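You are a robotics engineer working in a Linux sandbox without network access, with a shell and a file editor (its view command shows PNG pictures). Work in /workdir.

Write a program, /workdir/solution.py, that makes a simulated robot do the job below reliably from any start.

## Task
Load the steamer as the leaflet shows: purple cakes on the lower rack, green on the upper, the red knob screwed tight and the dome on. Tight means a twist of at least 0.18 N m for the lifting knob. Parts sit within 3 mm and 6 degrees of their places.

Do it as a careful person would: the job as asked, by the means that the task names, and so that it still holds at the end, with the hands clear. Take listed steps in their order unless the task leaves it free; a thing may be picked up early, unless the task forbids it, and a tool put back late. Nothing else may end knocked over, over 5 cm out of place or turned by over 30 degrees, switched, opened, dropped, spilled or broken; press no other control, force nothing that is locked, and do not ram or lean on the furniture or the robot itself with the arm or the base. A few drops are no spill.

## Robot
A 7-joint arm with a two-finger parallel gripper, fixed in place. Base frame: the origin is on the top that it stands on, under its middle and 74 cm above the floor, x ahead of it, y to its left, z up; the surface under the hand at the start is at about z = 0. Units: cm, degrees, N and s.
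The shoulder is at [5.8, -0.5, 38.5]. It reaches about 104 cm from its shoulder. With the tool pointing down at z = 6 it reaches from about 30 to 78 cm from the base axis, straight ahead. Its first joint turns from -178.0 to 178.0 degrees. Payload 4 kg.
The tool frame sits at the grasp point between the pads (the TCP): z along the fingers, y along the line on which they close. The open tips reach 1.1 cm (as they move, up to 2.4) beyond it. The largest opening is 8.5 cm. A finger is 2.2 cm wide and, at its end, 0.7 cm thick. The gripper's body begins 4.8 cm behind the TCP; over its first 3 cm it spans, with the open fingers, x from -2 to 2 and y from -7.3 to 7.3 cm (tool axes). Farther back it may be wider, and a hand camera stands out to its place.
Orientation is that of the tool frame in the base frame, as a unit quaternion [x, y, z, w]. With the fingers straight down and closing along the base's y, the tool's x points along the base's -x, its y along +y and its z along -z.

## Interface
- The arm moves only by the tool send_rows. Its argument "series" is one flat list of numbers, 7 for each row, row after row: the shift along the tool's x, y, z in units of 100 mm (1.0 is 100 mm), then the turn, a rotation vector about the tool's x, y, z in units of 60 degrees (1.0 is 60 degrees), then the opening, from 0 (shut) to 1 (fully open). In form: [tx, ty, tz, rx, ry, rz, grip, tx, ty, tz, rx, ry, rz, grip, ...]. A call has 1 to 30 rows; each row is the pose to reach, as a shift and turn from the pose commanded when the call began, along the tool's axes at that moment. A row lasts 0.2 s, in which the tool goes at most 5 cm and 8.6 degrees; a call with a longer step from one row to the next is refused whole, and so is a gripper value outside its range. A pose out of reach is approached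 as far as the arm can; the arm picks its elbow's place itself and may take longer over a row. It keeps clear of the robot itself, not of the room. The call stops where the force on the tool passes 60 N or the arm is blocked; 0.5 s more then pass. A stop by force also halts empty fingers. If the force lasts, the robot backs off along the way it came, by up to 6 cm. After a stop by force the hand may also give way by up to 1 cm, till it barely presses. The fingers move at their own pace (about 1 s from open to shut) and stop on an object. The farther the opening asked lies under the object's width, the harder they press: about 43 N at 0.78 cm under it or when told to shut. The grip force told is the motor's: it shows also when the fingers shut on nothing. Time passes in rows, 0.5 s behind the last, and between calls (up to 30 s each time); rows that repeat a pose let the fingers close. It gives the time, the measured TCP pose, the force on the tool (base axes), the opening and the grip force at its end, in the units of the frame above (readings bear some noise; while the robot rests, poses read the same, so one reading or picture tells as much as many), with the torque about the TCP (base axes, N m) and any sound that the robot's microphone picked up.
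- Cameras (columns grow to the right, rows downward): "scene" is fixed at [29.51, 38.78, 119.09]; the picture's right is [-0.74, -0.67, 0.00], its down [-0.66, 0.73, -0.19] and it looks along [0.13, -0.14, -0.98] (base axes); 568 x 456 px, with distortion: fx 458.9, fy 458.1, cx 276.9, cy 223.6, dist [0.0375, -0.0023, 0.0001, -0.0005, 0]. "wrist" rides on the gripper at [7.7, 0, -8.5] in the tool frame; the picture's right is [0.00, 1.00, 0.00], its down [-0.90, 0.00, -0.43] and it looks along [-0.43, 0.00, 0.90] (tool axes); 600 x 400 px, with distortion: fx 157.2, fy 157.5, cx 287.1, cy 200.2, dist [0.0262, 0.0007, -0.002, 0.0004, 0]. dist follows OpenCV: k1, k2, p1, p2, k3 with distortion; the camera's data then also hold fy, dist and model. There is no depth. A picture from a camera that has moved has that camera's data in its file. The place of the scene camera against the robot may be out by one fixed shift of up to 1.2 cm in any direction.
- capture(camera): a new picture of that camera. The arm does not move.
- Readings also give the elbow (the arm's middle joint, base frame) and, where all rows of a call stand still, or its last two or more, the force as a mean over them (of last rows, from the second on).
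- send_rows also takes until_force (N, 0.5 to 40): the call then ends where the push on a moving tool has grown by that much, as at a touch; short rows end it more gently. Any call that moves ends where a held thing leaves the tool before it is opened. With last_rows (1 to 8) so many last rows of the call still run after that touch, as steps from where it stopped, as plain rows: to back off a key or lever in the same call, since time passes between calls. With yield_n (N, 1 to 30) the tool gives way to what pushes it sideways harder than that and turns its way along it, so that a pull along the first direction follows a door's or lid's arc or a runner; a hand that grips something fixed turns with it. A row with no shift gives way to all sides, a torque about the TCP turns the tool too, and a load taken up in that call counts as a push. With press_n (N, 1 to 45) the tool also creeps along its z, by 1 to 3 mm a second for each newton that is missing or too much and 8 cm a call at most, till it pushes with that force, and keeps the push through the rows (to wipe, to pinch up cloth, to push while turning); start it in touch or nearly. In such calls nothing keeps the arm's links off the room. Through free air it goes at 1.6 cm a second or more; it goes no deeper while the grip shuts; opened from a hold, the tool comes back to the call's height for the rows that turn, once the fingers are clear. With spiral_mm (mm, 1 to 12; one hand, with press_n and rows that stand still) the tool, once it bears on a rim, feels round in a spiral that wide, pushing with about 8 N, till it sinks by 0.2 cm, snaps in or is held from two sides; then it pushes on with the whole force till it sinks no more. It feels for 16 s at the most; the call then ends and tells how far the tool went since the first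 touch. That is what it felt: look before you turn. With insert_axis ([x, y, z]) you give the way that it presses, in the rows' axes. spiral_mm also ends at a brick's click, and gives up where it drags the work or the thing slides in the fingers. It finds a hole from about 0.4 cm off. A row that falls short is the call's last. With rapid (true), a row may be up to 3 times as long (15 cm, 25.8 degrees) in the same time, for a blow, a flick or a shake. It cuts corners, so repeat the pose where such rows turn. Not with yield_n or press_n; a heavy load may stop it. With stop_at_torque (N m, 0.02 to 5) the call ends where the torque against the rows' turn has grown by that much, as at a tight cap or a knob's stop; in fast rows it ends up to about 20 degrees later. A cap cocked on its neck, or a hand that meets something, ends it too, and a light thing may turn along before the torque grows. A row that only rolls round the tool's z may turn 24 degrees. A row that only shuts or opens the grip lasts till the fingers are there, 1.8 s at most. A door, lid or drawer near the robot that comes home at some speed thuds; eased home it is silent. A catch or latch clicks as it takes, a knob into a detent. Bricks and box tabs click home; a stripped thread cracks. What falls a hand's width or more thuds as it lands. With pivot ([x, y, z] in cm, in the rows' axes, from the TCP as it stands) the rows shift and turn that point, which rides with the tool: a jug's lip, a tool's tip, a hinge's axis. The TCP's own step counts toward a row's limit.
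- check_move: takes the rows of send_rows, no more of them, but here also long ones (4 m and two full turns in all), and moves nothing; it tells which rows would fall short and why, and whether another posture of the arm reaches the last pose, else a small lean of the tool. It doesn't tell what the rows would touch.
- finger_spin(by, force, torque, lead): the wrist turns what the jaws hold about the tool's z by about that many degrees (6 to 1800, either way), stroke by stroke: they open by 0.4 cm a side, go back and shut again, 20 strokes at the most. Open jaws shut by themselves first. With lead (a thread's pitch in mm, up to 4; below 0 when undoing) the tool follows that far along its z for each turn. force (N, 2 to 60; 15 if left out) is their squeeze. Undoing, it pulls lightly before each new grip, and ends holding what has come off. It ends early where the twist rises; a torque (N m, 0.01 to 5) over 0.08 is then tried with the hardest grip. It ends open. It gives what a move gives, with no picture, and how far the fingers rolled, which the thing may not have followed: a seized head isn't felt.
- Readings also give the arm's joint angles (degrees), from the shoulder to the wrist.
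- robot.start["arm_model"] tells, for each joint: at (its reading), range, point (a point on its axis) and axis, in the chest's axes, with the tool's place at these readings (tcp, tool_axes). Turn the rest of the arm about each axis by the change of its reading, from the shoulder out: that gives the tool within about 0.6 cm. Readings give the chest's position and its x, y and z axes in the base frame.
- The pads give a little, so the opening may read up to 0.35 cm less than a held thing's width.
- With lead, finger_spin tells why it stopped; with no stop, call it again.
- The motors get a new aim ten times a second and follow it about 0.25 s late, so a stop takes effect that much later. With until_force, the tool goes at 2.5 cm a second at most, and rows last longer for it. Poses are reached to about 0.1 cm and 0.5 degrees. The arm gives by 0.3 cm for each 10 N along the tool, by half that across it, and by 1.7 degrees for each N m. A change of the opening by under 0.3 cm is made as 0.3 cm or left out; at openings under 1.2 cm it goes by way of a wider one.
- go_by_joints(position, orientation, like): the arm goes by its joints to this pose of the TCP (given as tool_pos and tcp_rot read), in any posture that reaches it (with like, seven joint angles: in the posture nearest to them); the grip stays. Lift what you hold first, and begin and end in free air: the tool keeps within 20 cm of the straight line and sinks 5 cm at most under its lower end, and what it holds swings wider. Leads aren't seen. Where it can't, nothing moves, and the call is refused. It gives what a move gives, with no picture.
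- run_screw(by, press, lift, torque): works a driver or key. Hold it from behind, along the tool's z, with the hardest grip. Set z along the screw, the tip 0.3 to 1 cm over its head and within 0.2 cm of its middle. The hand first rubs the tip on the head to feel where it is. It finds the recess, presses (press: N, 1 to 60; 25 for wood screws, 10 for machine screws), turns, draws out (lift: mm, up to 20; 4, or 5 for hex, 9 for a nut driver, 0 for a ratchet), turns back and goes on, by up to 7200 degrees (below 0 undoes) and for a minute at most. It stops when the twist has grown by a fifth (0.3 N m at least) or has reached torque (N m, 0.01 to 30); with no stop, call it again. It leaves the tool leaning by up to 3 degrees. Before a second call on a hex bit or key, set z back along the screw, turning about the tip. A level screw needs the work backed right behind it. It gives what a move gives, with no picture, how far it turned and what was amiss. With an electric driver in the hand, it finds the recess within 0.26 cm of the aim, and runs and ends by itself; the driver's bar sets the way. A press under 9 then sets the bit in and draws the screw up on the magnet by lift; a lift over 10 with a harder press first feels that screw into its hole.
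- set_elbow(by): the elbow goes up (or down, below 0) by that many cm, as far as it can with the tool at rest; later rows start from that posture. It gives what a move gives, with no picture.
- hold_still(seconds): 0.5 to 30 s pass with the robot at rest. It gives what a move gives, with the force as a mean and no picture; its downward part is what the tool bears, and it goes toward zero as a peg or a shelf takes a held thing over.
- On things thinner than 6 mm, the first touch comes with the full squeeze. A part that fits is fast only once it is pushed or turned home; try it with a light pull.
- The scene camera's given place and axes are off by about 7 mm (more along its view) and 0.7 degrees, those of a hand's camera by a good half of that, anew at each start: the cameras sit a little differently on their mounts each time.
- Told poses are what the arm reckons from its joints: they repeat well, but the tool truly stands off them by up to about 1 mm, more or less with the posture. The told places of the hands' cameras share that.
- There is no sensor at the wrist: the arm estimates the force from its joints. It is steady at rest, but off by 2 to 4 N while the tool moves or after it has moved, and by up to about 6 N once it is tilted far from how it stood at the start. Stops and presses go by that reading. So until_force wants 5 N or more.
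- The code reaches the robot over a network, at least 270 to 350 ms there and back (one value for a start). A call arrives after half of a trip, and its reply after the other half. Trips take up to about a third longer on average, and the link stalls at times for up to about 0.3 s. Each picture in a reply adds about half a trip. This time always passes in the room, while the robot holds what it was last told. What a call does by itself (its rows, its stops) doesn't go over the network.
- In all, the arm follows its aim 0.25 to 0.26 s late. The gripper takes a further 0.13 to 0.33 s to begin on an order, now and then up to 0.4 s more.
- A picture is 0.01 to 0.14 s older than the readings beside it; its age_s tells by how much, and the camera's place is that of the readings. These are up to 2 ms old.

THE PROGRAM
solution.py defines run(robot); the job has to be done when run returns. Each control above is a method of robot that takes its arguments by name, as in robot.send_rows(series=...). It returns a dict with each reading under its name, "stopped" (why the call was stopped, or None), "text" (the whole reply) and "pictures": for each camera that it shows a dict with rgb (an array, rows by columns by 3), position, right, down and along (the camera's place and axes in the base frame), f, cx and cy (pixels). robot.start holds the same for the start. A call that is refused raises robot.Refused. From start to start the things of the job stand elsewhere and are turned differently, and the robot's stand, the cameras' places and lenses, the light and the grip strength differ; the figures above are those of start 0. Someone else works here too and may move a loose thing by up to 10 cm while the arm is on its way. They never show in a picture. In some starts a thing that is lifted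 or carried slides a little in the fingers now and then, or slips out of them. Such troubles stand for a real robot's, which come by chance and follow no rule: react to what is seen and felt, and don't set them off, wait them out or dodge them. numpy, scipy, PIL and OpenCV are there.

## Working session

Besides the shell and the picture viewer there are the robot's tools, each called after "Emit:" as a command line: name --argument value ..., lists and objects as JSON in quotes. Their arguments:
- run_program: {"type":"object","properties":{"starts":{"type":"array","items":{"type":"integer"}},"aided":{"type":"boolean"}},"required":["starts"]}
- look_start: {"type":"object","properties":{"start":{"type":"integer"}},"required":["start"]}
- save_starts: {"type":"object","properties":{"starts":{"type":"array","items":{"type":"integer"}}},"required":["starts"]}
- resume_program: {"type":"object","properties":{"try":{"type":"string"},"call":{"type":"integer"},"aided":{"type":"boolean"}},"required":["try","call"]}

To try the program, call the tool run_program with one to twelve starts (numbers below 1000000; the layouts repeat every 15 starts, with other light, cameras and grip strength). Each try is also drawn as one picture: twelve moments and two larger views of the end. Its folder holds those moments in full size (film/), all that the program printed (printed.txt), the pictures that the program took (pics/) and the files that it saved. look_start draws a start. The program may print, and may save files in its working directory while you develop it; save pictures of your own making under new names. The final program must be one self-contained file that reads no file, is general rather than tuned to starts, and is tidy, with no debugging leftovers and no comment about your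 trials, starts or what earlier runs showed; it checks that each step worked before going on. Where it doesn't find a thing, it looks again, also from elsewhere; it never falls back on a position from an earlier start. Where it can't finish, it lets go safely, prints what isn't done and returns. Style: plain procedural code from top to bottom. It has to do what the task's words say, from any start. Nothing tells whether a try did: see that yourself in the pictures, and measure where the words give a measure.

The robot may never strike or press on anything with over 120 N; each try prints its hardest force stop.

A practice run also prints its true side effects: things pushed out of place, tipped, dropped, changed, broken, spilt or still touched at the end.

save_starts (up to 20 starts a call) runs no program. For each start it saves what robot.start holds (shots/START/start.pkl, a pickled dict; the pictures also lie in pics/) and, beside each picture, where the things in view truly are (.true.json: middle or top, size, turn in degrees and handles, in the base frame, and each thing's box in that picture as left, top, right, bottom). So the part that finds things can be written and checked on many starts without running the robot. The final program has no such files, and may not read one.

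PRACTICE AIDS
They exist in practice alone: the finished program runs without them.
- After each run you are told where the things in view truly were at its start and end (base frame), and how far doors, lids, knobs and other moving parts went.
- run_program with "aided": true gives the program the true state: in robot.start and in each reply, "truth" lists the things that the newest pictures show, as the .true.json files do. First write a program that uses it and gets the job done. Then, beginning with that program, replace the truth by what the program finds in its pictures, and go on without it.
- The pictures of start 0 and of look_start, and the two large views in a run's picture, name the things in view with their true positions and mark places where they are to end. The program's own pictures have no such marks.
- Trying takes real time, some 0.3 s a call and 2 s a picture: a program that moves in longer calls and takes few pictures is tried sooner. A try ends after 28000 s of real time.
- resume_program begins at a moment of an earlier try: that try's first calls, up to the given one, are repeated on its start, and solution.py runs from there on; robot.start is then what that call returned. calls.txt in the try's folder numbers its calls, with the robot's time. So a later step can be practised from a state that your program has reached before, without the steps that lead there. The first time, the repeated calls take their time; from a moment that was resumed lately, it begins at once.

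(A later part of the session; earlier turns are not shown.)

```bash
cd /workdir; cat dev/ctx.sh; dev/ctx.sh 035_start185 1 12 10 200; echo ......; dev/ctx.sh 035_start185 2 8 10 200
```

```text
#!/bin/bash
# ctx.sh run k before after [width]: trace round the k-th trouble
f=$(ls -d /workdir/runs/$1* | head -1)/trace.txt
n=$(grep -n "TROUBLE" $f | sed -n "$2p" | cut -d: -f1)
sed -n "$((n-$3)),$((n+$4))p" $f | sed -E -e 's/\[[-0-9 ]*\] F/F/' -e 's/([0-9]\.[0-9]{2})[0-9]+/\1/g' -e 's/persist>//g' -e 's/travel>follow>sweep/go/' -e 's/the force on the tool changed.*/touch/' | tr -s ' ' | cut -c1-${5:-200}
STEP 394 load_cake green cake 4
395 load_cake>take>pick>set_fingers 1 t700 [49.71 -0.82 17.64 35.64 -0.25] F [-0.2, 0.3, -1.6] 6.01 0.0 
396 load_cake>take>pick>go 5 t702 [60.17 0.81 17.65 28.85 10.88] F [0.4, 1.1, -1.7] 5.96 0.1 
397 load_cake>take>pick>go 5 t704 [70.6 3.09 17.64 21.63 21.52] F [0.5, 0.4, -1.5] 5.96 0.0 
398 load_cake>take>pick>go 5 t706 [80.81 6.28 17.75 14.91 33.08] F [-0.5, 0.2, -2.3] 6.01 0.0 
399 load_cake>take>pick>go 5 t708 [90.92 9.85 17.64 7.81 44.14] F [-1.0, 0.7, -2.3] 5.96 0.1 
400 load_cake>take>pick>go 5 t710 [100.88 14.44 17.67 1.28 54.92] F [-2.1, 2.4, -3.3] 5.96 0.1 
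401 load_cake>take>pick>go 4 t712 [100.88 14.33 7.89 0.82 55.13] F [-1.7, 2.3, -1.4] 5.96 0.0 
402 load_cake>take>pick>look capture
measure green cake [102.05 14.37 0. ] [102.57 14.66 0. ] 0.95
403 load_cake>take>pick>go 2 t714 [101.37 14.6 7.73 0.98 55.03] F [-3.4, 1.5, -4.6] 5.96 0.0 
404 load_cake>take>pick>grip>shift 1 t715 [101.77 14.76 6.71 1.12 55.43] F [-0.9, 1.0, -1.9] 6.01 0.1 
TROUBLE a move was cut short
405 clear_hand>set_fingers 1 t716 [101.51 14.61 5.93 0.97 54.92] F [-2.7, 1.3, -3.3] 7.08 0.0 
406 clear_hand>shift 13 {'until_force': 12} t722 [101.51 14.62 18.03 0.98 55.03] F [-3.1, 0.4, -3.9] 7.08 0.2 
407 set_fingers 1 t723 [101.52 14.62 18.05 0.98 55.03] F [-3.2, 0.5, -4.1] 8.53 0.0 
408 search_table>survey>go 3 t725 [101.57 14.58 24.58 0.97 54.77] F [-2.7, 2.1, -3.5] 8.53 0.1 
409 search_table>survey>go 3 t726 [101.42 14.58 30.87 0.97 55.18] F [-2.4, 1.5, -4.4] 8.53 0.0 
410 search_table>survey>go 16 t730 [59.51 36.51 31.16 30.45 22.78] F [1.1, 0.4, -0.5] 8.53 0.0 
411 search_table>survey>go 16 t734 [22.51 28.48 31.05 59.99 -9.93] F [1.8, -0.9, 0.2] 8.53 0.0 
412 search_table>survey>look capture
413 search_table>survey>go 4 t736 [29.4 23.31 31.03 44.95 -9.97] F [-0.2, -0.3, -1.6] 8.53 0.1 
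414 search_table>survey>go 4 t738 [ 34.61 16.56 31.06 30.4 -10.25] F [0.3, 0.2, -0.5] 8.53 0.1 
......
441 load_cake>take>pick>go 2 t788 [101.34 14.66 7.81 1.33 55.03] F [-2.2, 0.8, -4.0] 6.05 0.1 
442 load_cake>take>pick>grip>shift 1 t790 [101.62 14.73 6.48 0.98 55.44] F [-2.2, 1.9, -1.3] 6.05 0.1 
443 load_cake>take>pick>grip>shift 8 {'until_force': 10} t792 [100.97 14.63 2.32 0.92 54.67] F [-2.2, 1.8, -4.6] 6.05 0.1 
444 load_cake>take>pick>grip>set_fingers 1 t794 [100.98 14.59 2.3 0.92 54.67] F [-2.2, 1.7, -4.3] 4.64 22.9 
445 load_cake>take>pick>shift 6 t796 [101.08 14.68 7.19 0.82 54.61] F [-2.2, 2.4, -4.4] 4.64 22.8 
446 load_cake>take>set_down>go 5 t798 [92.5 17.2 7.44 -4.92 54.31] F [-3.0, 1.5, -3.6] 4.64 23.4 
447 load_cake>take>set_down>go>raise_elbow set_elbow {'by': 20} t803 [91.27 16.2 5.56 -6.03 51.09] F [-2.5, 2.3, -4.2] 4.64 22.8 ['out of reach, approached as far as the arm can: row 1']
448 load_cake>take>set_down>go 5 t805 [84.75 19.88 8.68 -9.23 57.84] F [-4.2, 1.0, -4.9] 4.64 23.2 
TROUBLE a move was cut short
449 clear_hand>shift 10 {'until_force': 12} t809 [84.83 19.86 18.01 -9.13 57.94] F [-3.5, 1.9, -3.7] 4.64 22.9 
450 clear_hand>set_down>go 9 t812 [ 66.53 20.62 18.04 -22.35 54.85] F [-3.2, 1.1, -3.5] 4.64 22.8 
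451 clear_hand>set_down>go 6 t814 [ 66.54 20.61 7.29 -21.91 54.64] F [-3.1, 1.8, -4.0] 4.64 23.3 
452 clear_hand>set_down>check_grip>look capture
 TRUTH held green cake cup [ 0.65 -0.01 1.59] tilt 0 yaw -74
grip green cake [-0.98 0. 2.6 ] [ 0.14 0. -0.06] 1.15 -0.74 0.83
453 clear_hand>set_down>shift 4 {'until_force': 10} t817 [ 66.57 20.57 3.33 -22.48 53.6 ] F [-2.9, 2.1, -3.4] 4.64 23.1 
454 clear_hand>set_down>lower_to>shift 9 {'until_force': 6} t820 [ 66.66 20.59 2.4 -22.54 53.67] F [-4.5, 1.6, -0.5] 4.64 23.1 
455 clear_hand>set_down>let_go>set_fingers 1 t821 [ 66.58 20.61 2.18 -22.54 53.67] F [-3.9, 1.1, -3.7] 6.05 0.2 
456 clear_hand>set_down>shift 6 t823 [ 66.66 20.58 7.22 -22.44 53.48] F [-4.1, 1.9, -4.9] 6.05 0.1 
```

```bash
cd /workdir; cat dev/src/a_head.py dev/src/b_pic.py
```

```text
"""Load the rice cake steamer as its leaflet shows.

The order is: spacer, lower rack, five purple cakes, spacer, upper rack, five green cakes,
red knob, dome. All is found with the cameras. Units are cm, degrees and N, in the base frame.
The hand's attitude is given by its face (the compass direction of the tool's x, where the
camera sits) and its lean (how far the fingers tip from straight down toward that side).
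"""
import cv2
import numpy as np
from scipy.spatial.transform import Rotation

# The robot
SHOULDER = np.array([6.0, 0.0, 38.5])
UPPER_ARM, FOREARM, HAND = 42.08, 31.43, 30.95
WIDEST = 8.5
UP = np.array([0.0, 0.0, 1.0])
STAND = np.array([(0, 0, 11, 7), (6, 0, 5, 45), (-5, 18, 4, 150)], float)  # foot, first link and mast
PLATE = np.array([(1, 0, 0, 12), (-1, 0, 0, 9), (0, 1, 0, 22.5), (0, -1, 0, 12), (0, 0, 1, 10), (0, 0, -1, -7)], float)


class Trouble(Exception):
    """A step cannot be done."""


class Record:
    """A bag of named values."""

    def __init__(self, **values):
        vars(self).update(values)


def copy_of(record, **changes):
    return Record(**{**vars(record), **changes})


# What the program knows so far; run() fills it in.
W = Record()


# ---------------------------------------------------------------- geometry

def wrap(angle, period=360.0):
    return (angle + period / 2) % period - period / 2


def toward(angle):
    """Level unit vector(s) in a compass direction."""
    a = np.radians(angle)
    return np.stack([np.cos(a), np.sin(a), 0 * a], -1)


def bearing(vector):
    return np.degrees(np.arctan2(vector[1], vector[0]))


def at(place, z):
    return np.array([place[0], place[1], z], float)


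def apart(a, b):
    """Level distance."""
    return np.hypot(a[0] - b[0], a[1] - b[1])


def circle(radius, z, count):
    return radius * toward(np.arange(count) * 360.0 / count) + z * UP


def attitude(face, lean=0.0):
    return Rotation.from_euler("ZY", [face, -lean], degrees=True).as_matrix() * [1, -1, -1]


def ramp(value, zero, one):
    return np.clip((value - zero) / (one - zero), 0, 1)


def fingertip(gap):
    """How far the tips reach beyond the TCP at this opening."""
    return 2.47 - 0.0235 * (gap - 0.9) ** 2


# How each kind shows from above: colour, height, radius of its core, radii of a ring round it
# that should not have that colour, and how much that ring counts.
SPOTS = {"pan": [("grey", 4.45, 10.0, 10.8, 12.3, 1.0), ("bright", 4.45, 10.0, 10.8, 12.3, 1.0)],
         "dome": [("black", 14.5, 1.4, 3.2, 4.4, 1.0), ("grey", 7.0, 9.0, 12.0, 14.0, 0.5)],
         "rack": [("grey", 0.2, 8.2, 8.8, 9.9, 1.0)],
         "spacer": [("black", 1.7, 0.8, 2.2, 3.1, 2.0)],
         "knob": [("red", 2.0, 1.2, 2.4, 3.3, 2.0)],
         "purple cake": [("purple", 2.6, 1.9, 3.0, 3.8, 1.5)],
         "green cake": [("green", 2.6, 1.9, 3.0, 3.8, 1.5)]}

# The kinds as convex solids of revolution, each given by rings (radius, height).
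CUP = [[(1.7, 0), (1.95, 1.3)], [(2.28, 1.3), (2.36, 2.5), (1.9, 3.15), (1.45, 3.52), (0.75, 3.75), (0, 3.8)]]
SOLIDS = {"pan": [[(9.3, 0), (10.3, 4.45)], [(0.4, 4.45), (0.4, 13.4)]],
          "dome": [[(9.35, 0), (9.35, 8.75), (8.55, 9.7), (7.67, 10.7), (6.1, 11.5), (4, 12.1)],
                   [(2.0, 12.3), (2.0, 12.6)], [(1.75, 13.7), (1.75, 14.95)]],
          "rack": [[(8.37, 0), (8.37, 0.2)], [(1.1, 0.2), (1.1, 2.3)]],
          "spacer": [[(1.1, 0), (1.1, 2.9), (0.94, 3.1)]],
          "knob": [[(1.1, 0), (1.29, 0.5), (1.57, 2.2), (1.44, 2.4)]],
          "purple cake": CUP, "green cake": CUP}
LEAFLET = np.array([(-1, 0, 0, 0), (1, 0, 0, 19.3), (0, 0, 1, 26.5), (-0.866, 0, 0.5, 0.3)])  # its profile, as planes
ROD, NECK = 13.4, 12.4  # the heights of the rod's top and of the lower end of its thread
SUNK = 1.3  # how far a cake's cup hangs below its rack
HOLES = 5.6 * toward(90 + 72 * np.array([0, 2, 4, 1, 3]))  # in an order that keeps a rack in balance

# How each kind is gripped: height of the grasp point, how far that lies beyond the TCP,
# the width there, and the openings before and in the grip.
GRIPS = {"dome": (14.5, 0.7, 3.5, 5.8, 2.8), "rack": (1.7, 1.4, 2.25, 4.2, 1.6), "spacer": (2.3, 1.3, 2.1, 4.0, 1.6),
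         "knob": (1.95, 1.2, 3.15, 5.0, 2.7), "purple cake": (2.05, 1.4, 4.65, 6.0, 4.2), "green cake": (2.05, 1.4, 4.65, 6.0, 4.2)}

# The kit in the order of the search: kind, number, and the least score that counts as found.
KIT = [("pan", 1, 0.52), ("dome", 1, 0.5), ("rack", 2, 0.45), ("purple cake", 5, 0.5), ("green cake", 5, 0.5),
       ("knob", 1, 0.55), ("spacer", 2, 0.45)]


def turned(angle):
    return Rotation.from_euler("z", angle, degrees=True).as_matrix()


def new_thing(kind, place, yaw=0.0):
    """A thing's place is the middle of its underside."""
    return Record(kind=kind, place=np.array(place, float), axes=turned(yaw), fitted=False, cakes=0, seat=None)


def yaw_of(thing):
    return bearing(thing.axes[:, 0])


def tilt_of(thing):
    return np.degrees(np.arccos(min(thing.axes[2, 2], 1.0)))


def stand_on_table(thing):
    thing.place, thing.axes = at(thing.place, 0), turned(yaw_of(thing))


def radius_of(kind):
    return max(r for solid in SOLIDS[kind] for r, _ in solid)


def body_points(thing):
    return thing.place + np.vstack([circle(r, z, 24) for solid in SOLIDS[thing.kind] for r, z in solid]) @ thing.axes.T


def posts_of(thing):
    """Upright cylinders (x, y, radius, top) that enclose a thing."""
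    posts = [(*thing.place[:2], r, thing.place[2] + z) for solid in SOLIDS[thing.kind] for r, z in solid[1:]]
    if thing.kind == "pan":
        rim = [(x, y, 0.7, 4.45) for x, y, _ in thing.place + circle(9.7, 0, 72)]
        handles = [(*(thing.place + thing.axes @ (x, y, 0))[:2], 1.9, 3.7) for x in (-10.8, 10.8) for y in (-1, 1)]
        return [(*thing.place[:2], 9.5, 0.7)] + posts[1:] + rim + handles
    return posts


# ---------------------------------------------------------------- pictures

def log_colour(rgb):
    """Red against green, blue against green, and brightness, all as logarithms."""
    red, green, blue = cv2.split(np.log(cv2.GaussianBlur(rgb.astype(np.float32), (0, 0), 0.9) + 8))
    return red - green, blue - green, (red + green + blue) / 3


def table_tint(rgb):
    """The colour of the blue table top in this camera."""
    a, b, light = log_colour(rgb)
    lit = light > np.log(45)
    bluest = lit & (b - a > np.percentile((b - a)[lit], 80))
    return np.median(a[bluest]), np.median(b[bluest])


def make_view(picture, tint):
    """A picture with its camera and, for each colour, a map of how well the pixels match it."""
    a, b, light = log_colour(picture["rgb"])
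    a, b = a - tint[0], b - tint[1]
    off = np.hypot(a, b)
    table = ramp(off, 0.13, 0.07)
    grey = (1 - table) * ramp(np.hypot(a - 0.16, b + 0.16), 0.3, 0.2)
    lit, weight = (cv2.resize(cv2.GaussianBlur(cv2.resize(image, (75, 50), interpolation=cv2.INTER_AREA), (0, 0), 2.5), a.shape[::-1])
                   for image in ((table + 0.003) * light, table + 0.003))
    shade = lit / weight - light  # how much darker than the table near by
    axes = np.c_[picture["right"], picture["down"], picture["along"]]
    return Record(
        origin=np.array(picture["position"], float), axes=Rotation.from_matrix(axes).as_matrix(),
        focal=np.array([picture["f"], picture["fy"]]), middle=np.array([picture["cx"], picture["cy"]]),
        dist=picture["dist"], clear=np.ones_like(a), on_hand=False,
        smooth=np.sqrt(cv2.GaussianBlur(picture["rgb"].astype(np.float32), (0, 0), 0.6) + 4),
        colours={
            "table": table,
            "grey": grey,
            "bright": grey * ramp(shade, 0.0, -0.3),
            "floor": ramp(a, 0.28, 0.38) * ramp(b, 0.0, -0.06),
            "green": ramp(-b - abs(a), 0.28, 0.45),
            "purple": ramp(a, 0.2, 0.33) * ramp(b, -0.02, 0.1),
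            "red": ramp(a, 0.4, 0.55) * ramp(b, 0.1, 0.0) * ramp(b, -0.7, -0.5),
            "black": ramp(shade, 0.15, 0.55) * ramp(off, 0.45, 0.35) * (1 - 0.6 * table)})


def camera(view, mount=None):
    """Place and axes of a view's camera, with the hand camera's mounting error taken out."""
    if not view.on_hand:
        return view.origin, view.axes
    mount = W.mount if mount is None else mount
    return view.origin + view.axes @ mount[:3], view.axes @ Rotation.from_rotvec(mount[3:], degrees=True).as_matrix()


def project(view, points, mount=None):
    """Pixels of points; those behind or far beside the camera fall outside the picture."""
    origin, axes = camera(view, mount)
    local = (points - origin) @ axes
    x, y = (np.clip(local[..., i] / np.maximum(local[..., 2], 1e-3), -3, 3) for i in (0, 1))
    k1, k2, p1, p2 = view.dist[:4]
    r2 = x * x + y * y
    k = 1 + k1 * np.minimum(r2, 6) + k2 * np.minimum(r2, 6) ** 2
    bent = np.stack([x * k + 2 * p1 * x * y + p2 * (r2 + 2 * x * x), y * k + p1 * (r2 + 2 * y * y) + 2 * p2 * x * y], -1)
    return bent * view.focal + view.middle


def sample(image, pixels):
    """Values of an image at a 2-D array of pixels; zero outside."""
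    return cv2.remap(image, pixels.astype(np.float32), None, cv2.INTER_LINEAR)


def level_grid(middle, half, step):
    """Points of a square on the table; rows run along y and columns along x."""
    line = np.arange(-half, half + step / 2, step)
    x, y = np.meshgrid(middle[0] + line, middle[1] + line)
    return np.stack([x, y, 0 * x], -1)


def colour_share(views, colour, grid):
    """For each grid point, the share of the views that see this colour there, and how many see it."""
    total, count = 0, 0
    for view in views:
        pixels = project(view, grid)
        seen = sample(view.clear, pixels)
        total, count = total + seen * sample(view.colours[colour], pixels), count + seen
    return total / np.maximum(count, 1e-3), count


def find_table(views):
    """Corners of the convex outline round the robot and the table top, as far as that has been seen."""
    grid = level_grid((50, 0), 100, 1.0)
    share, _ = colour_share(views, "table", grid)
    mask = cv2.morphologyEx((share > 0.45).astype(np.uint8), cv2.MORPH_OPEN, np.ones((4, 4), np.uint8))
    _, labels, stats, _ = cv2.connectedComponentsWithStats(mask)
    areas = stats[1:, cv2.CC_STAT_AREA]
    top = np.isin(labels, 1 + np.flatnonzero(areas > 0.2 * areas.max()))
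    outline = cv2.convexHull(np.vstack([grid[top], SHOULDER + circle(17, 0, 12)])[:, :2].astype(np.float32))
    return cv2.approxPolyDP(outline, 1.0, True)[:, 0].astype(float)
```

```bash
cd /workdir; cat dev/src/c_find.py
```

```text
# ---------------------------------------------------------------- finding things

def ring_filter(inner, outer, step):
    line = np.arange(-int(outer / step), int(outer / step) + 1) * step
    radius = np.hypot(*np.meshgrid(line, line))
    ring = ((radius >= inner) & (radius <= outer)).astype(np.float32)
    return ring / ring.sum()


def spot_score(views, grid, colour, z, core, inner, outer, strict):
    points, step = grid + z * UP, grid[0, 1, 0] - grid[0, 0, 0]
    total, weights = 0, 0
    for view in views:
        pixels = project(view, points)
        seen = sample(view.clear, pixels)
        match = seen * sample(view.colours[colour], pixels)
        (hit, inside), (spill, around) = ([cv2.filter2D(image, -1, ring_filter(*radii, step)) for image in (match, seen)]
                                          for radii in ((0, core), (inner, outer)))
        sight = camera(view)[0] - points
        weight = ramp(inside, 0.4, 0.9) * ramp(around, 0.1, 0.4) * (sight[..., 2] / np.linalg.norm(sight, axis=-1)) ** 4
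        total = total + weight * (hit / (inside + 1e-3) - strict * spill / (around + 1e-3))
        weights = weights + weight
    return total / (weights + 0.04)


def evidence(views, kind, grid):
    """For each grid point, how much the views look as if a thing of this kind stood there (up to 1)."""
    return np.mean([spot_score(views, grid, *spot) for spot in SPOTS[kind]], 0)


def peaks(score, grid, count, spacing):
    """The best few places of a score map, with their scores."""
    score, found = score.copy(), []
    for _ in range(count):
        best = np.unravel_index(score.argmax(), score.shape)
        away = np.linalg.norm(grid - grid[best], axis=-1)
        weight = np.maximum(score - 0.8 * score[best], 0) * (away < spacing / 2) + 1e-9 * (away == 0)
        found.append(((grid * weight[..., None]).sum((0, 1)) / weight.sum(), float(score[best])))
        score[away < spacing] = -1
    return found


def on_table(grid, margin):
    mask = np.zeros(grid.shape[:2], np.uint8)
    step = grid[0, 1, 0] - grid[0, 0, 0]
    cv2.fillConvexPoly(mask, np.round((W.table - grid[0, 0, :2]) / step).astype(np.int32), 1)
    return (cv2.distanceTransform(mask, cv2.DIST_L2, 3) * step > margin) & (block_distance(grid + 8 * UP, PLATE) > -1)


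def hide(view, points, margin):
    """Mark the outline of some points as hidden in a view."""
    origin, axes = camera(view)
    points = ((points[:, None] + points) / 2).reshape(-1, 3) if len(points) < 12 else points
    points = points[(points - origin) @ axes[:, 2] > 0.3]
    if len(points) < 3:
        return
    outline = cv2.convexHull(np.round(project(view, points)).astype(np.int32))
    cv2.fillConvexPoly(view.clear, outline, 0)
    if margin:
        cv2.polylines(view.clear, [outline], True, 0, 2 * margin)


def without(views, bodies):
    """Copies of views in which some bodies, each given by points, are marked as hiding what is behind."""
    copies = [copy_of(view, clear=view.clear.copy()) for view in views]
    for view in copies:
        for points in bodies:
            hide(view, points, 2)
    return copies


# ---------------------------------------------------------------- measuring by edges

def solids_of(kind):
    return [np.vstack([circle(r, z, 48) for r, z in solid]) for solid in SOLIDS[kind]]


def shape(thing):
    """The convex parts whose outlines show, lowest first, each with 1 (a body), -1 (a hole) or 0 (a bright line)."""
    if thing.kind == "leaflet":
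        return [(np.array([(x, y, z) for x, z in ((0, 0.4), (14.9, 26.2)) for y in (-21, 21)]), 1)]
    if thing.kind == "pan":
        handle = np.array([(x, y, z) for x in (9, 12.2) for y in (-2.25, 2.25) for z in (3.1, 3.6)])
        return [(handle, 1), (handle * [-1, 1, 1], 1), (circle(10.3, 4.45, 90), 1)]
    if thing.kind == "rack":
        cakes = [hole - SUNK * UP + solids_of("green cake")[1] for hole in HOLES[:thing.cakes]]
        return ([(circle(8.37, 0.15, 90), 1)] + [(hole + circle(2.05, 0.15, 36), -1) for hole in HOLES[thing.cakes:]]
                + [(points, 1) for points in solids_of("rack")[1:] + cakes])
    parts = [(points, 1) for points in solids_of(thing.kind)]
    if thing.kind == "dome":
        parts.insert(1, (circle(9.37, 0.75, 90), 0))
    if "cake" in thing.kind:
        parts.append((np.array([(x, y, z) for x in (-0.9, 0.9) for y in (-0.17, 0.17) for z in (3.77, 3.85)]), 1))
    return parts


def outline(view, parts, place, axes, mount):
    """Rows of (point in the thing's frame, pixel, normal in the picture, is it a line) along the visible outline."""
    rows = np.zeros((0, 8))
    for points, sign in parts if (view.origin - place) @ axes[:, 2] > 0 else parts[::-1]:
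        pixels = project(view, place + points @ axes.T, mount)
        corners = cv2.convexHull(pixels.astype(np.float32), returnPoints=False)[:, 0]
        ring = np.c_[points, pixels][np.r_[corners, corners[0]]]
        sides = np.diff(ring, axis=0)
        lengths = np.hypot(sides[:, 3], sides[:, 4]) + 1e-9
        normals = np.c_[sides[:, 4], -sides[:, 3]] / lengths[:, None]
        rows = rows[((rows[:, None, 3:5] - ring[:-1, 3:]) * normals).sum(-1).max(1) > 1]
        run = np.r_[0, np.cumsum(lengths)]
        steps = np.arange(0.5, run[-1], 1.5)
        k = np.searchsorted(run, steps) - 1
        spots = ring[k, :3] + sides[k, :3] * ((steps - run[k]) / lengths[k])[:, None]
        rows = np.vstack([rows, np.c_[spots, project(view, place + spots @ axes.T, mount), (sign or 1) * normals[k], 0 * k + (sign == 0)]])
    return rows[sample(view.clear, rows[None, :, 3:5])[0] > 0.99] if len(rows) else rows


def snap(view, rows, reach):
    """Move outline pixels to the best edge or line within reach; those without one are dropped."""
    if not len(rows):
        return rows
    steps = np.arange(-reach - 0.5, reach + 0.51, 0.5)

    def across(image, offset):
        return sample(image, rows[:, None, 3:5] + (steps + offset)[:, None] * rows[:, None, 5:7])

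    edge = np.linalg.norm(across(view.smooth, 0.5) - across(view.smooth, -0.5), axis=2)
    line = (2 * across(view.smooth, 0) - across(view.smooth, -2) - across(view.smooth, 2)).mean(2)
    onto_table = np.maximum(across(view.colours["table"], 2) - across(view.colours["table"], -1), 0)[:, 1:-1]
    strength = np.where(rows[:, 7:], line, edge)
    before, here, after = strength[:, :-2], strength[:, 1:-1], strength[:, 2:]
    crest = (here >= before) & (here > after) & (here > 0.35)
    merit = crest * here * (1 + 6 * onto_table) * np.exp(-0.5 * (steps[1:-1] / reach) ** 2)
    best = np.arange(len(rows)), merit.argmax(1)
    offset = steps[1:-1] + 0.25 * (before - after) / np.minimum(before - 2 * here + after, -1e-6)
    return np.c_[rows[:, :3], rows[:, 3:5] + offset[best][:, None] * rows[:, 5:7], rows[:, 5:]][crest[best]]


def fit(views, thing, spread, reaches=(4, 3, 2, 2), face=0.0, mount_spread=(0, 0)):
    """A copy of the thing, moved so that its outline lies on the pictures' edges.

    The spread tells how far it may be off along and about the axes of a level frame turned to the face.
    The copy's quality is the share of its outline that has an edge under it.
    """
    parts, frame = shape(thing), turned(face)
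    spread = np.r_[spread, np.repeat(mount_spread, 3), 0.2]  # the last lets bright things look a little larger
    free = np.diag(spread)[spread > 0]

    def state(u):
        x = u @ free
        turn = Rotation.from_rotvec(frame @ x[3:6], degrees=True).as_matrix()
        return thing.place + frame @ x[:3], turn @ thing.axes, W.mount + x[6:12], x[12]

    def misses(u):
        place, axes, mount, swell = state(u)
        return np.concatenate([((project(view, place + rows[:, :3] @ axes.T, mount) - rows[:, 3:5]) * rows[:, 5:7]).sum(1) + swell
                               for view, rows in zip(views, edges)])

    u = np.zeros(len(free))
    for reach in reaches:
        lines = [outline(view, parts, *state(u)[:3]) for view in views]
        edges = [snap(view, rows, reach) for view, rows in zip(views, lines)]
        for _ in range(3):
            miss = misses(u)
            slopes = np.array([misses(u + 1e-3 * unit) - miss for unit in np.eye(len(u))]) / 1e-3
            weighted = slopes / (1 + (4 * miss / reach) ** 2)
            u = u - np.linalg.solve(weighted @ slopes.T + np.eye(len(u)), weighted @ miss + u)
    place, axes, mount, _ = state(u)
    quality = (abs(misses(u)) < 0.7).sum() / (sum(map(len, lines)) + 5)
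    return copy_of(thing, place=place, axes=axes, mount=mount, quality=quality)


def best_of(fits):
    return max(fits, key=lambda found: found.quality)


def fit_any_yaw(views, thing, spread, period, **options):
    """The best of the fits that begin at yaws all round."""
    rough = best_of(fit(views, new_thing(thing.kind, thing.place, yaw), spread, (5, 3)) for yaw in np.arange(0, period, 9))
    return fit(views, rough, spread, **options)


def strip_direction(view, cake):
    """The direction of the yellow strip on a cake."""
    grid = level_grid((0, 0), 1, 0.05)
    grid = grid[np.linalg.norm(grid, axis=-1) < 0.95]
    colours = sample(view.smooth, project(view, cake.place + (grid + 3.8 * UP) @ cake.axes.T)[None])[0]
    yellow = colours @ ([1, 0, -1] if "purple" in cake.kind else [1, -0.6, -0.4])
    yellow -= np.median(yellow)
    weight = ramp(yellow / (yellow.max() + 1e-3), 0.35, 0.7) + 1e-9
    along = np.linalg.eigh(np.cov(grid[:, :2].T, aweights=weight))[1][:, 1]
    return bearing(cake.axes[:, :2] @ along)
```

```bash
cd /workdir; cat dev/src/d_move.py dev/src/e_survey.py
```

```text
# ---------------------------------------------------------------- room to move
# A stance of the hand is (x, y, z, face, lean).

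def stance(place, z, face, lean=0.0):
    return np.array([place[0], place[1], z, face, lean], float)


def raised(hand, by):
    return hand + [0, 0, by, 0, 0]


def heading(place):
    return bearing(place[:2] - SHOULDER[:2])


def arm_posture(hand):
    """Joint angles, wrist and elbow for a stance, with the elbow on top."""
    axes = attitude(*hand[3:])
    wrist = hand[:3] - HAND * axes[:, 2]
    span = wrist - SHOULDER
    bend = np.arccos(np.clip((span @ span - UPPER_ARM ** 2 - FOREARM ** 2) / (2 * UPPER_ARM * FOREARM), -1, 1))
    lift = np.arctan2(np.hypot(*span[:2]), span[2]) - np.arctan2(FOREARM * np.sin(bend), UPPER_ARM + FOREARM * np.cos(bend))
    swing = bearing(span)
    elbow = SHOULDER + UPPER_ARM * (np.sin(lift) * toward(swing) + np.cos(lift) * UP)
    rest = Rotation.from_euler("ZY", [np.radians(swing), lift + bend]).as_matrix().T @ axes * [-1, -1, 1]
    twist = wrap(-bearing(rest[:, 2]), 180)
    rest = Rotation.from_euler("z", twist, degrees=True).as_matrix() @ rest
    nod, roll = np.degrees(np.arctan2([rest[0, 2], -rest[1, 0]], [rest[2, 2], rest[1, 1]]))
    return np.array([swing, np.degrees(lift), 0, np.degrees(bend), twist, nod, roll]), wrist, elbow


def reachable(hand, spare=0.0):
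    joints, wrist, _ = arm_posture(hand)
    return 25 + 2 * spare < np.linalg.norm(wrist - SHOULDER) < 73.2 - spare and abs(joints[5]) < 112


def leans_well(hand):
    """Whether the hand can lean to a stance from upright, on the spot, with the wrist bent and well within its range."""
    steps = [stance(hand, hand[2], hand[3], lean) for lean in np.linspace(0, hand[4], 6)]
    twist, nod, roll = np.array([arm_posture(step)[0][4:] for step in steps]).T
    return all(map(reachable, steps)) and abs(twist).max() < 80 and nod.min() > 20 and abs(roll).max() < 160


def hand_balls(gap):
    """The hand as balls (x, y, z, radius) in the tool frame."""
    y, tip = gap / 2, fingertip(gap)
    joint, knuckle = np.array([y + 2.55, tip - 4.8]), np.array([6.15, -8.7 + 0.33 * (WIDEST - gap)])
    finger = [(x, y + 0.38, tip - d, 0.4) for x in (-0.72, 0, 0.72) for d in (0.4, 1.0, 1.7)]
    finger += [(x, y + 0.65, tip - 2.7, 0.7) for x in (-0.5, 0.5)] + [(0, y + 1.2, tip - 3.9, 1.3)]
    finger += [(x, *link, 0.75) for x in (-0.7, 0.7) for link in np.linspace(joint, knuckle, 4)]
    finger += [(0, y / 2 + 1.9, -6.0, 2.0), (0, 4.4, -8.1, 1.2), (0, 2.2, -7.8, 2.1), (5.5, 2.8, -15, 2.5)]
    body = [(0, 0, -7.5, 2.1), (8.2, 0, -9.7, 2.0), (5.2, 0, -11, 2.0), (-4.2, 0, -10, 2.1), (5.5, 0, -15, 2.5)]
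    body += [(0, 0, z, 4.1) for z in (-11.5, -15, -19, -23)] + [(0, 0, z, 5.5) for z in (-28, -32)]
    return np.vstack([finger, np.array(finger) * [1, -1, 1, 1], body])


def outside(a, b):
    """Distance from a body, given the distances from two of its surfaces that meet at right angles."""
    return np.hypot(np.maximum(a, 0), np.maximum(b, 0)) + np.minimum(np.maximum(a, b), 0)


def block_distance(points, block):
    """Distance from a convex block given as planes (outward normal, offset)."""
    return (points @ block[:, :3].T - block[:, 3]).max(-1)


def plane(normal, point):
    return np.r_[normal, np.dot(normal, point)]


def post_distance(points, posts):
    """Distance from the nearest of some upright cylinders (x, y, radius, top)."""
    flat = points.reshape(-1, 3)
    least = np.full(len(flat), 50.0)
    for start in range(0, len(flat), 500):
        some = flat[start:start + 500]
        low, high = some.min(0) - 8, some.max(0) + 8
        near = posts[(posts[:, 3] > low[2]) & ((posts[:, :2] + posts[:, 2:3] > low[:2]) & (posts[:, :2] - posts[:, 2:3] < high[:2])).all(1)]
        side = np.hypot(some[:, :1] - near[:, 0], some[:, 1:2] - near[:, 1]) - near[:, 2]
        least[start:start + 500] = outside(side, some[:, 2:] - near[:, 3]).min(1, initial=50.0)
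    return least.reshape(points.shape[:-1])


def room_around(balls, but=None):
    """Free room round each ball (x, y, z, radius); the thing `but` is no obstacle."""
    points = balls[..., :3]
    posts = [STAND, W.clutter] + [posts_of(thing) for thing in W.things if thing is not but and thing is not W.held]
    room = post_distance(points, np.vstack(posts))
    for block in [PLATE] + W.walls:
        room = np.minimum(room, block_distance(points, block) - 0.7)
    for leaflet in W.leaflets:
        local = (points - leaflet.place) @ leaflet.axes
        room = np.minimum(room, outside(block_distance(local, LEAFLET), abs(local[..., 1]) - 21) - 0.2)
    return room - balls[..., 3]


def clearance(hands, gap, but=None, load=None):
    """Least free room round the hand and the forearm, and round the load (balls in the tool frame), per stance."""
    own = hand_balls(gap)
    local = own if load is None else np.vstack([own, load])
    balls = []
    for hand in hands:
        _, wrist, elbow = arm_posture(hand)
        forearm = np.linspace(wrist, elbow, 6)[1:]
        balls.append(np.vstack([np.c_[forearm, np.full(5, 5.5)],
                                np.c_[local[:, :3] @ attitude(*hand[3:]).T + hand[:3], local[:, 3]]]))
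    balls = np.array(balls)
    over_table = (balls[:, :5 + len(own), 2] - balls[:, :5 + len(own), 3]).min(1)
    return np.minimum(room_around(balls, but).min(1), np.where(over_table > 0.25, 50, -1))


def elbow_room(elbow):
    return room_around(np.r_[elbow, 5.5][None])[0]


def to_polar(hand):
    return np.array([apart(hand, SHOULDER), heading(hand), hand[2], wrap(hand[3] - heading(hand)), hand[4]])


def from_polar(polar):
    return stance(SHOULDER + polar[0] * toward(polar[1]), polar[2], polar[1] + polar[3], polar[4])


def effort(a, b):
    """Rows that the leg between two polar stances takes at full speed."""
    d = b - a
    length = np.linalg.norm([d[0], np.radians(d[1]) * max(a[0], b[0]), d[2]])
    return max(length / 4.7, np.hypot(d[1] + d[3], d[4]) / 8.0)


def route(start, goal, gap, load=None, but=None):
    """The lowest free way between two stances, as polar stances: up, round the base, and down.

    Where the direct way round is not free, it goes by the middle of the arm's range.
    """
    first, last = to_polar(start), to_polar(goal)
    if abs(W.reading["joint angles"][4]) < 90 and abs(first[3] - W.reading["joint angles"][6]) > 250:
        first[3] -= 360 * np.sign(first[3])
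    ends = clearance([start, goal], gap, but, load)
    for height in np.arange(max(start[2], goal[2]), max(start[2], goal[2], 38) + 1, 2.5):
        tops = [np.r_[end[:2], height, end[3:]] for end in (first, last)]
        for top in tops:
            while abs(top[0] - 45) > 1 and not reachable(from_polar(top)):
                top[0] += np.sign(45 - top[0])
        for middle in ([], [np.r_[np.clip(top[0], 38, 50), top[1:]] for top in tops]):
            legs = [first, tops[0], *middle, tops[1], last]
            hands = [from_polar(p) for a, b in zip(legs, legs[1:]) for p in np.linspace(a, b, int(2.5 * effort(a, b)) + 2)[1:]]
            need = [min(1.5, *(room - 0.4 + 0.25 * apart(hand, end) for room, end in zip(ends, (start, goal)))) for hand in hands]
            if all(reachable(hand, -0.15) for hand in hands[1:]) and (clearance(hands, gap, but, load) > need).all():
                return legs
    return None


# ---------------------------------------------------------------- moving

def tool_pose():
    return np.array(W.reading["tool_pos"], float), Rotation.from_quat(W.reading["tcp_rot"]).as_matrix()


def hand_now():
    place, axes = tool_pose()
    return stance(place, place[2], bearing(axes[:, 1]) + 90, np.degrees(np.arctan2(axes[2, 0], -axes[2, 2])))


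def note(reading):
    """Keep a reply, and notice when a held thing is gone."""
    W.reading = reading
    if W.held and (reading["finger_gap"] < W.held.width - 0.6 or reading["grip_force"] < 3):
        thing, W.held = carried(), None
        if thing.seat is not None and apart(thing.place, thing.seat) < 0.6:
            settle(thing)  # it has most likely dropped into its seat, which its step goes on to check
        elif thing not in W.stack:
            W.fallen = thing
        raise Trouble(f"the {thing.kind} slipped out of the fingers")


def rows_for(hands):
    place, axes = tool_pose()
    series = []
    for hand in hands:
        turn = Rotation.from_matrix(axes.T @ attitude(*hand[3:])).as_rotvec(degrees=True)
        series += [*((hand[:3] - place) @ axes / 10), *(turn / 60), W.opening / WIDEST]
    return [float(value) for value in series]


def shift(goal, step=2.5, guard=None):
    """A straight move. With a guard (N) it ends at a touch; tells whether it did."""
    while True:
        start = hand_now()
        change = np.r_[goal[:3] - start[:3], wrap(goal[3:] - start[3:])]
        count = int(max(np.linalg.norm(change[:3]) / step, np.hypot(*change[3:]) / 6)) + 1
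        hands = [start + change * (k + 1) / count for k in range(min(count, 30))]
        note(W.robot.send_rows(series=rows_for(hands), **({"until_force": guard} if guard else {})))
        if W.reading["stopped"] and guard:
            return True
        if W.reading["stopped"] or np.linalg.norm(hand_now()[:3] - hands[-1][:3]) > 0.8:
            raise Trouble("a move was cut short")
        if count <= 30:
            return False


def raise_elbow(slack):
    """Bring the elbow back on top when the arm has let it wander sideways."""
    for _ in range(2):
        if np.linalg.norm(arm_posture(hand_now())[2] - W.reading["elbow"]) < slack:
            return
        note(W.robot.set_elbow(by=20))
    if elbow_room(W.reading["elbow"]) < min(3, elbow_room(arm_posture(hand_now())[2]) - 6):
        raise Trouble("the elbow is too near to something")


def sweep(a, b):
    """One leg of a route, in parts that start and stop softly.

    The parts are short where the elbow has little room, and where a nearly straight wrist makes it wander.
    """
    postures = [arm_posture(from_polar(polar)) for polar in np.linspace(a, b, 9)]
    wary = any(abs(joints[5]) < 25 or elbow_room(elbow) < 14 for joints, _, elbow in postures)
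    rows = effort(a, b) * (2.0 if W.held else 1.3)
    parts = int(max(rows / 28, abs(b[3] - a[3]) / 100, abs(b[3] + b[1] - a[3] - a[1]) / 140, wary * effort(a, b) / 2.5)) + 1
    time = np.linspace(0, 1, int(rows / parts) + 3)[1:]
    for part in range(parts):
        shares = (part + time - np.sin(2 * np.pi * time) * 0.045) / parts
        hands = [from_polar(a + (b - a) * share) for share in shares]
        note(W.robot.send_rows(series=rows_for(hands)))
        if W.reading["stopped"] or np.linalg.norm(hand_now()[:3] - hands[-1][:3]) > 1.0:
            raise Trouble("a move was cut short")
        raise_elbow(6 if wary else 7)


def way_to(goal, but=None):
    return route(hand_now(), goal, max(W.opening, W.reading["finger_gap"]), W.held and W.held.load, but)


def follow(goal, but=None):
    legs = way_to(goal, but)
    if legs is None:
        raise Trouble("there is no free way for the hand")
    for a, b in zip(legs, legs[1:]):
        if effort(a, b) > 0.08:
            sweep(a, b)


def wrist_flipped():
    return not W.held and abs(W.reading["joint angles"][4]) > 100


def unflip_wrist():
    """Bring the wrist back to its usual posture, high over the table where there is most room."""
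    now = to_polar(hand_now())
    goals = [from_polar([54, angle, 37, 0, 38]) for angle in range(-90, 91, 15)]
    goal = max(goals, key=lambda goal: min(clearance([goal], WIDEST)[0], 9) - abs(heading(goal) - now[1]) / 30)
    follow(from_polar([44, heading(goal), 33, *now[3:]]))
    note(W.robot.go_by_joints(position=goal[:3].tolist(), orientation=Rotation.from_matrix(attitude(*goal[3:])).as_quat().tolist(),
                              like=arm_posture(goal)[0].tolist()))


def travel(goal, but=None):
    """Go to a stance by a free way; an upright hand arrives with the wrist in its usual posture.

    A steep lean is taken on and off on the spot, where the wrist allows it.
    """
    if abs(goal[4] - hand_now()[4]) > 35:
        for end in (hand_now(), goal):
            upright = stance(end, max(end[2], 15), end[3])
            if end[4] > 35 and leans_well(end) and way_to(upright, but):
                follow(upright, but)
    follow(goal, but)
    if abs(goal[4]) < 5 and wrist_flipped():
        unflip_wrist()
        follow(goal, but)


def set_fingers(opening):
    W.opening = opening
    note(W.robot.send_rows(series=[0.0] * 6 + [opening / WIDEST]))


def hand_view(picture):
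    """A view from the hand camera, with the fingers and the robot's stand marked as hiding what is behind."""
    view = make_view(picture, W.tint)
    view.on_hand, view.hand = True, hand_now()
    place, axes = tool_pose()
    y, tip = W.reading["finger_gap"] / 2, fingertip(W.reading["finger_gap"])
    pad = [(x, y + dy, tip - dz) for x in (-1.1, 1.1) for dy, dz in ((0, 0), (0.75, 0), (0, 3.8), (1.4, 3.0))]
    links = [(x, *yz) for x in (-1.9, 1.9) for yz in ((y + 0.3, tip - 3.0), (y + 3.0, tip - 4.6), (7.0, -8.5), (0.5, -7.0))]
    palm = [(x, side, z) for x in (-2, 2.2) for side in (-1, 3.5) for z in (-5.6, -9)]
    hide(view, np.array([(x, y, z) for x in (-9, 12) for y in (-12, 22.5) for z in (7, 10)]), 4)
    for part in (pad, links, palm):
        for side in (1, -1):
            hide(view, np.array(part) * [1, side, 1] @ axes.T + place, 2 if W.mount.any() else 12)
    return view


def look():
    return hand_view(W.robot.capture(camera="wrist")["pictures"]["wrist"])


# ---------------------------------------------------------------- the survey

def find_walls(views):
    """Take walls to stand all along the table's outline, except where the floor shows beyond it."""
    W.table, W.walls = find_table(views), []
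    corners = np.c_[W.table, np.zeros(len(W.table))]
    for a, b in zip(corners, np.roll(corners, -1, 0)):
        inward = toward(bearing(b - a) + 90)
        inward *= np.sign(inward @ (corners.mean(0) - a))
        beyond = np.array([np.linspace(a, b, 20) - out * inward for out in (4, 8)])
        if colour_share(views, "floor", beyond)[0].mean() < 0.15:
            W.walls.append(plane(inward, a)[None])


def survey(turn=0):
    """Pictures of the whole table from above, taken only where the hand is known to have room."""
    views = []
    angles = np.arange(-120, 91, 30) + turn
    posts = [(33, angle, -10) for angle in angles[::-1]] + [(58, angle, 20) for angle in angles]
    for _ in range(2):
        for radius, angle, lean in list(posts):
            for nearer in (0, 6, 12):
                goal = stance(SHOULDER + (radius - nearer) * toward(angle), 31, angle, lean)
                over_table = cv2.pointPolygonTest(W.table.astype(np.float32), tuple(goal[:2]), True) > -4
                if over_table and reachable(goal, 1) and clearance([goal], WIDEST)[0] > 2 and way_to(goal):
                    travel(goal)
                    views.append(look())
                    posts.remove((radius, angle, lean))
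                    find_walls(W.views + views)
                    break
    return views


def find_leaflets(views):
    """The leaflets on their stands. A leaflet's place is the middle of its foot, and it leans back along its x."""
    grid = level_grid((45, 0), 90, 1.0)
    paper = colour_share(views, "grey", grid)[0] - colour_share(views, "table", grid)[0]
    x, y = np.meshgrid(*[np.arange(-28, 29)] * 2)
    best, yaws = np.full(paper.shape, -1.0), np.zeros(paper.shape)
    for yaw in range(0, 360, 3):
        back, side = x * toward(yaw)[0] + y * toward(yaw)[1], abs(y * toward(yaw)[0] - x * toward(yaw)[1])
        areas = [(1, (back > 0) & (back < 3) & (side < 20.5)), (1, (back > 0) & (back < 12) & (side < 19)),
                 (-1, (back < 0) & (back > -2) & (side < 20.5)), (-1, (abs(back - 1) < 2) & (abs(side - 23) < 1.5))]
        score = cv2.filter2D(paper, -1, np.mean([sign * area / area.sum() for sign, area in areas], 0))
        best, yaws = np.maximum(best, score), np.where(score > best, yaw, yaws)
    leaflets = []
    for place, score in peaks(best, grid, 3, 35):
        if score > 0.56:
            yaw = yaws.flat[np.linalg.norm(grid - place, axis=-1).argmin()]
            guesses = [new_thing("leaflet", place + side * toward(yaw + 90), yaw) for side in (-5, -2.5, 0, 2.5, 5)]
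            leaflets.append(best_of(fit(views, guess, (2, 2, 0, 0, 0, 3), (10, 8, 6, 4, 3, 2), mount_spread=(0.2, 0.2))
                                    for guess in guesses))
    return leaflets


def find_clutter(views):
    """Posts for all that stands on the table and is not known; each is as high as the views leave possible."""
    grid = level_grid((45, 0), 75, 1.5)
    solid, tops = on_table(grid, 2.5), np.zeros(grid.shape[:2])
    for z in np.arange(0.5, 14, 1.5):
        share, count = colour_share(views, "table", grid + z * UP)
        solid &= (count > 0.9) & (share < 0.12) & (colour_share(views, "floor", grid + z * UP)[0] < (0.5 if z > 4 else 2))
        tops[solid] = z + 1.5
    W.clutter = np.c_[grid[..., :2].reshape(-1, 2), np.full(tops.size, 1.2), tops.ravel()][tops.ravel() > 0]


def take_stock(views):
    """Find the leaflets and the parts that are not in the steamer yet; gives the kinds that are missing."""
    W.leaflets = leaflets = find_leaflets(views)
    corners = np.array([(x, y, z) for x, z in ((-1, 0), (-1, 1), (14.5, 27.5), (19, 0)) for y in (-22, 22)])
    W.things, missing = list(W.stack), []
    views = without(views, [leaflet.place + corners @ leaflet.axes.T for leaflet in leaflets] + [body_points(thing) for thing in W.stack])
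    grid = level_grid((45, 0), 75, 0.5)
    for kind, number, least in KIT:
        free = on_table(grid, 2)
        for thing in W.things:
            free &= np.linalg.norm(grid - at(thing.place, 0), axis=-1) > radius_of(thing.kind) + (2.1 if thing.kind == "pan" else 0.6)
        remote = 0.002 * np.linalg.norm(grid - W.things[0].place, axis=-1) if W.things else 0 * free
        doubts = sum(np.linalg.norm(grid - thing.place, axis=-1) < 3 for thing in W.doubted if thing.kind == kind)
        scores = evidence(views, kind, grid) * free * (1 - remote) * 0.75 ** doubts
        number -= sum(thing.kind == kind for thing in W.stack)
        for place, score in peaks(scores, grid, number, 1.8 * radius_of(kind)):
            if score < 0.9 * least:
                missing.append(kind)
                continue
            W.things.append(new_thing(kind, place))
            if kind in ("pan", "dome"):
                views = without(views, [body_points(W.things[-1])])
    if "pan" not in missing and not W.stack and leaflets:
        pan = W.things[0]
        pan.axes = min(leaflets, key=lambda leaflet: apart(leaflet.place, pan.place)).axes @ turned(-90)
    find_clutter(without(views, [thing.place + (body_points(thing) - thing.place) * 1.25 for thing in W.things]))
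    return missing


def search_table():
    """Survey the table, and again from other places while parts are missing."""
    views = []
    for turn in (0, 15):
        views += survey(turn)
        if not take_stock(views):
            break
    return views


def viewpoint(target, face, back, z, choices=(0,)):
    """A free stance, about this far behind a target and near this face, from which the camera sees it."""
    for turn in choices:
        for rise, nearer in ((0, 0), (4, 0), (0, 5), (4, 5), (4, -4), (4, 10), (9, 0)):
            hand = stance(target - back * toward(face + turn) - nearer * toward(heading(target)), z + rise, face + turn)
            if (abs(to_polar(hand)[3]) < 160 and reachable(hand, 0.5)
                    and clearance([hand], W.opening, None, W.held and W.held.load)[0] > 1.0 and way_to(hand)):
                return hand
    return None


def views_round(thing, posts):
    """Views of a thing from several sides; posts are (face against the thing's heading, distance behind it, height)."""
    views = []
    for turn, back, z in posts:
        hand = viewpoint(thing.place, heading(thing.place) + turn, back, z, (0, -0.3 * turn))
        if hand is not None:
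            travel(hand)
            views.append(past_held(look()))
    return views


def sightings(thing, views):
    """The places near a thing where the views show one of its kind, the likeliest first."""
    grid = level_grid(thing.place, 14, 0.25) + thing.place[2] * UP
    score = evidence(views, thing.kind, grid) * (1 - 0.015 * np.linalg.norm(grid - thing.place, axis=-1))
    for other in W.things:
        if other is not thing and (other not in W.stack or thing not in W.stack):
            least = radius_of(other.kind) + (2.1 if other.kind == "pan" else 0)
            score *= np.linalg.norm(grid - at(other.place, thing.place[2]), axis=-1) > least
    return [place for place, best in peaks(score, grid, 3, 1.8 * radius_of(thing.kind)) if best > 0.3]


def relocate(thing, views):
    """Move a thing to where the views show one of its kind near by; tells whether they do."""
    places = sightings(thing, views)
    if places:
        thing.place = places[0]
    return bool(places)


def calibrate():
    """Find how the hand camera sits on its mount, from views of a rack from all round."""
    posts = [(-120, 3, 14), (-80, 3, 7), (-30, 5, 18), (0, 4, 8), (40, 3, 13), (80, 3, 7), (120, 3, 14)]
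    for _ in range(2):
        for rack in sorted(loose("rack"), key=lambda rack: abs(apart(rack.place, SHOULDER) - 50)):
            views = views_round(rack, posts)
            if len(views) < 4 or not relocate(rack, views):
                continue
            found = fit_any_yaw(views, rack, (1, 1, 0, 0, 0, 10), 72, reaches=(12, 10, 8, 6, 4, 3, 2, 2), mount_spread=(0.6, 0.6))
            dbg("calibrate", len(views), found.place, found.mount, found.quality)
            if found.quality > 0.7:
                W.mount = found.mount
                return
            relocate(rack, views[-2:])
    raise Trouble("the hand camera could not be calibrated")


def loose(kind):
    return [thing for thing in W.things if thing.kind == kind and thing not in W.stack]
```

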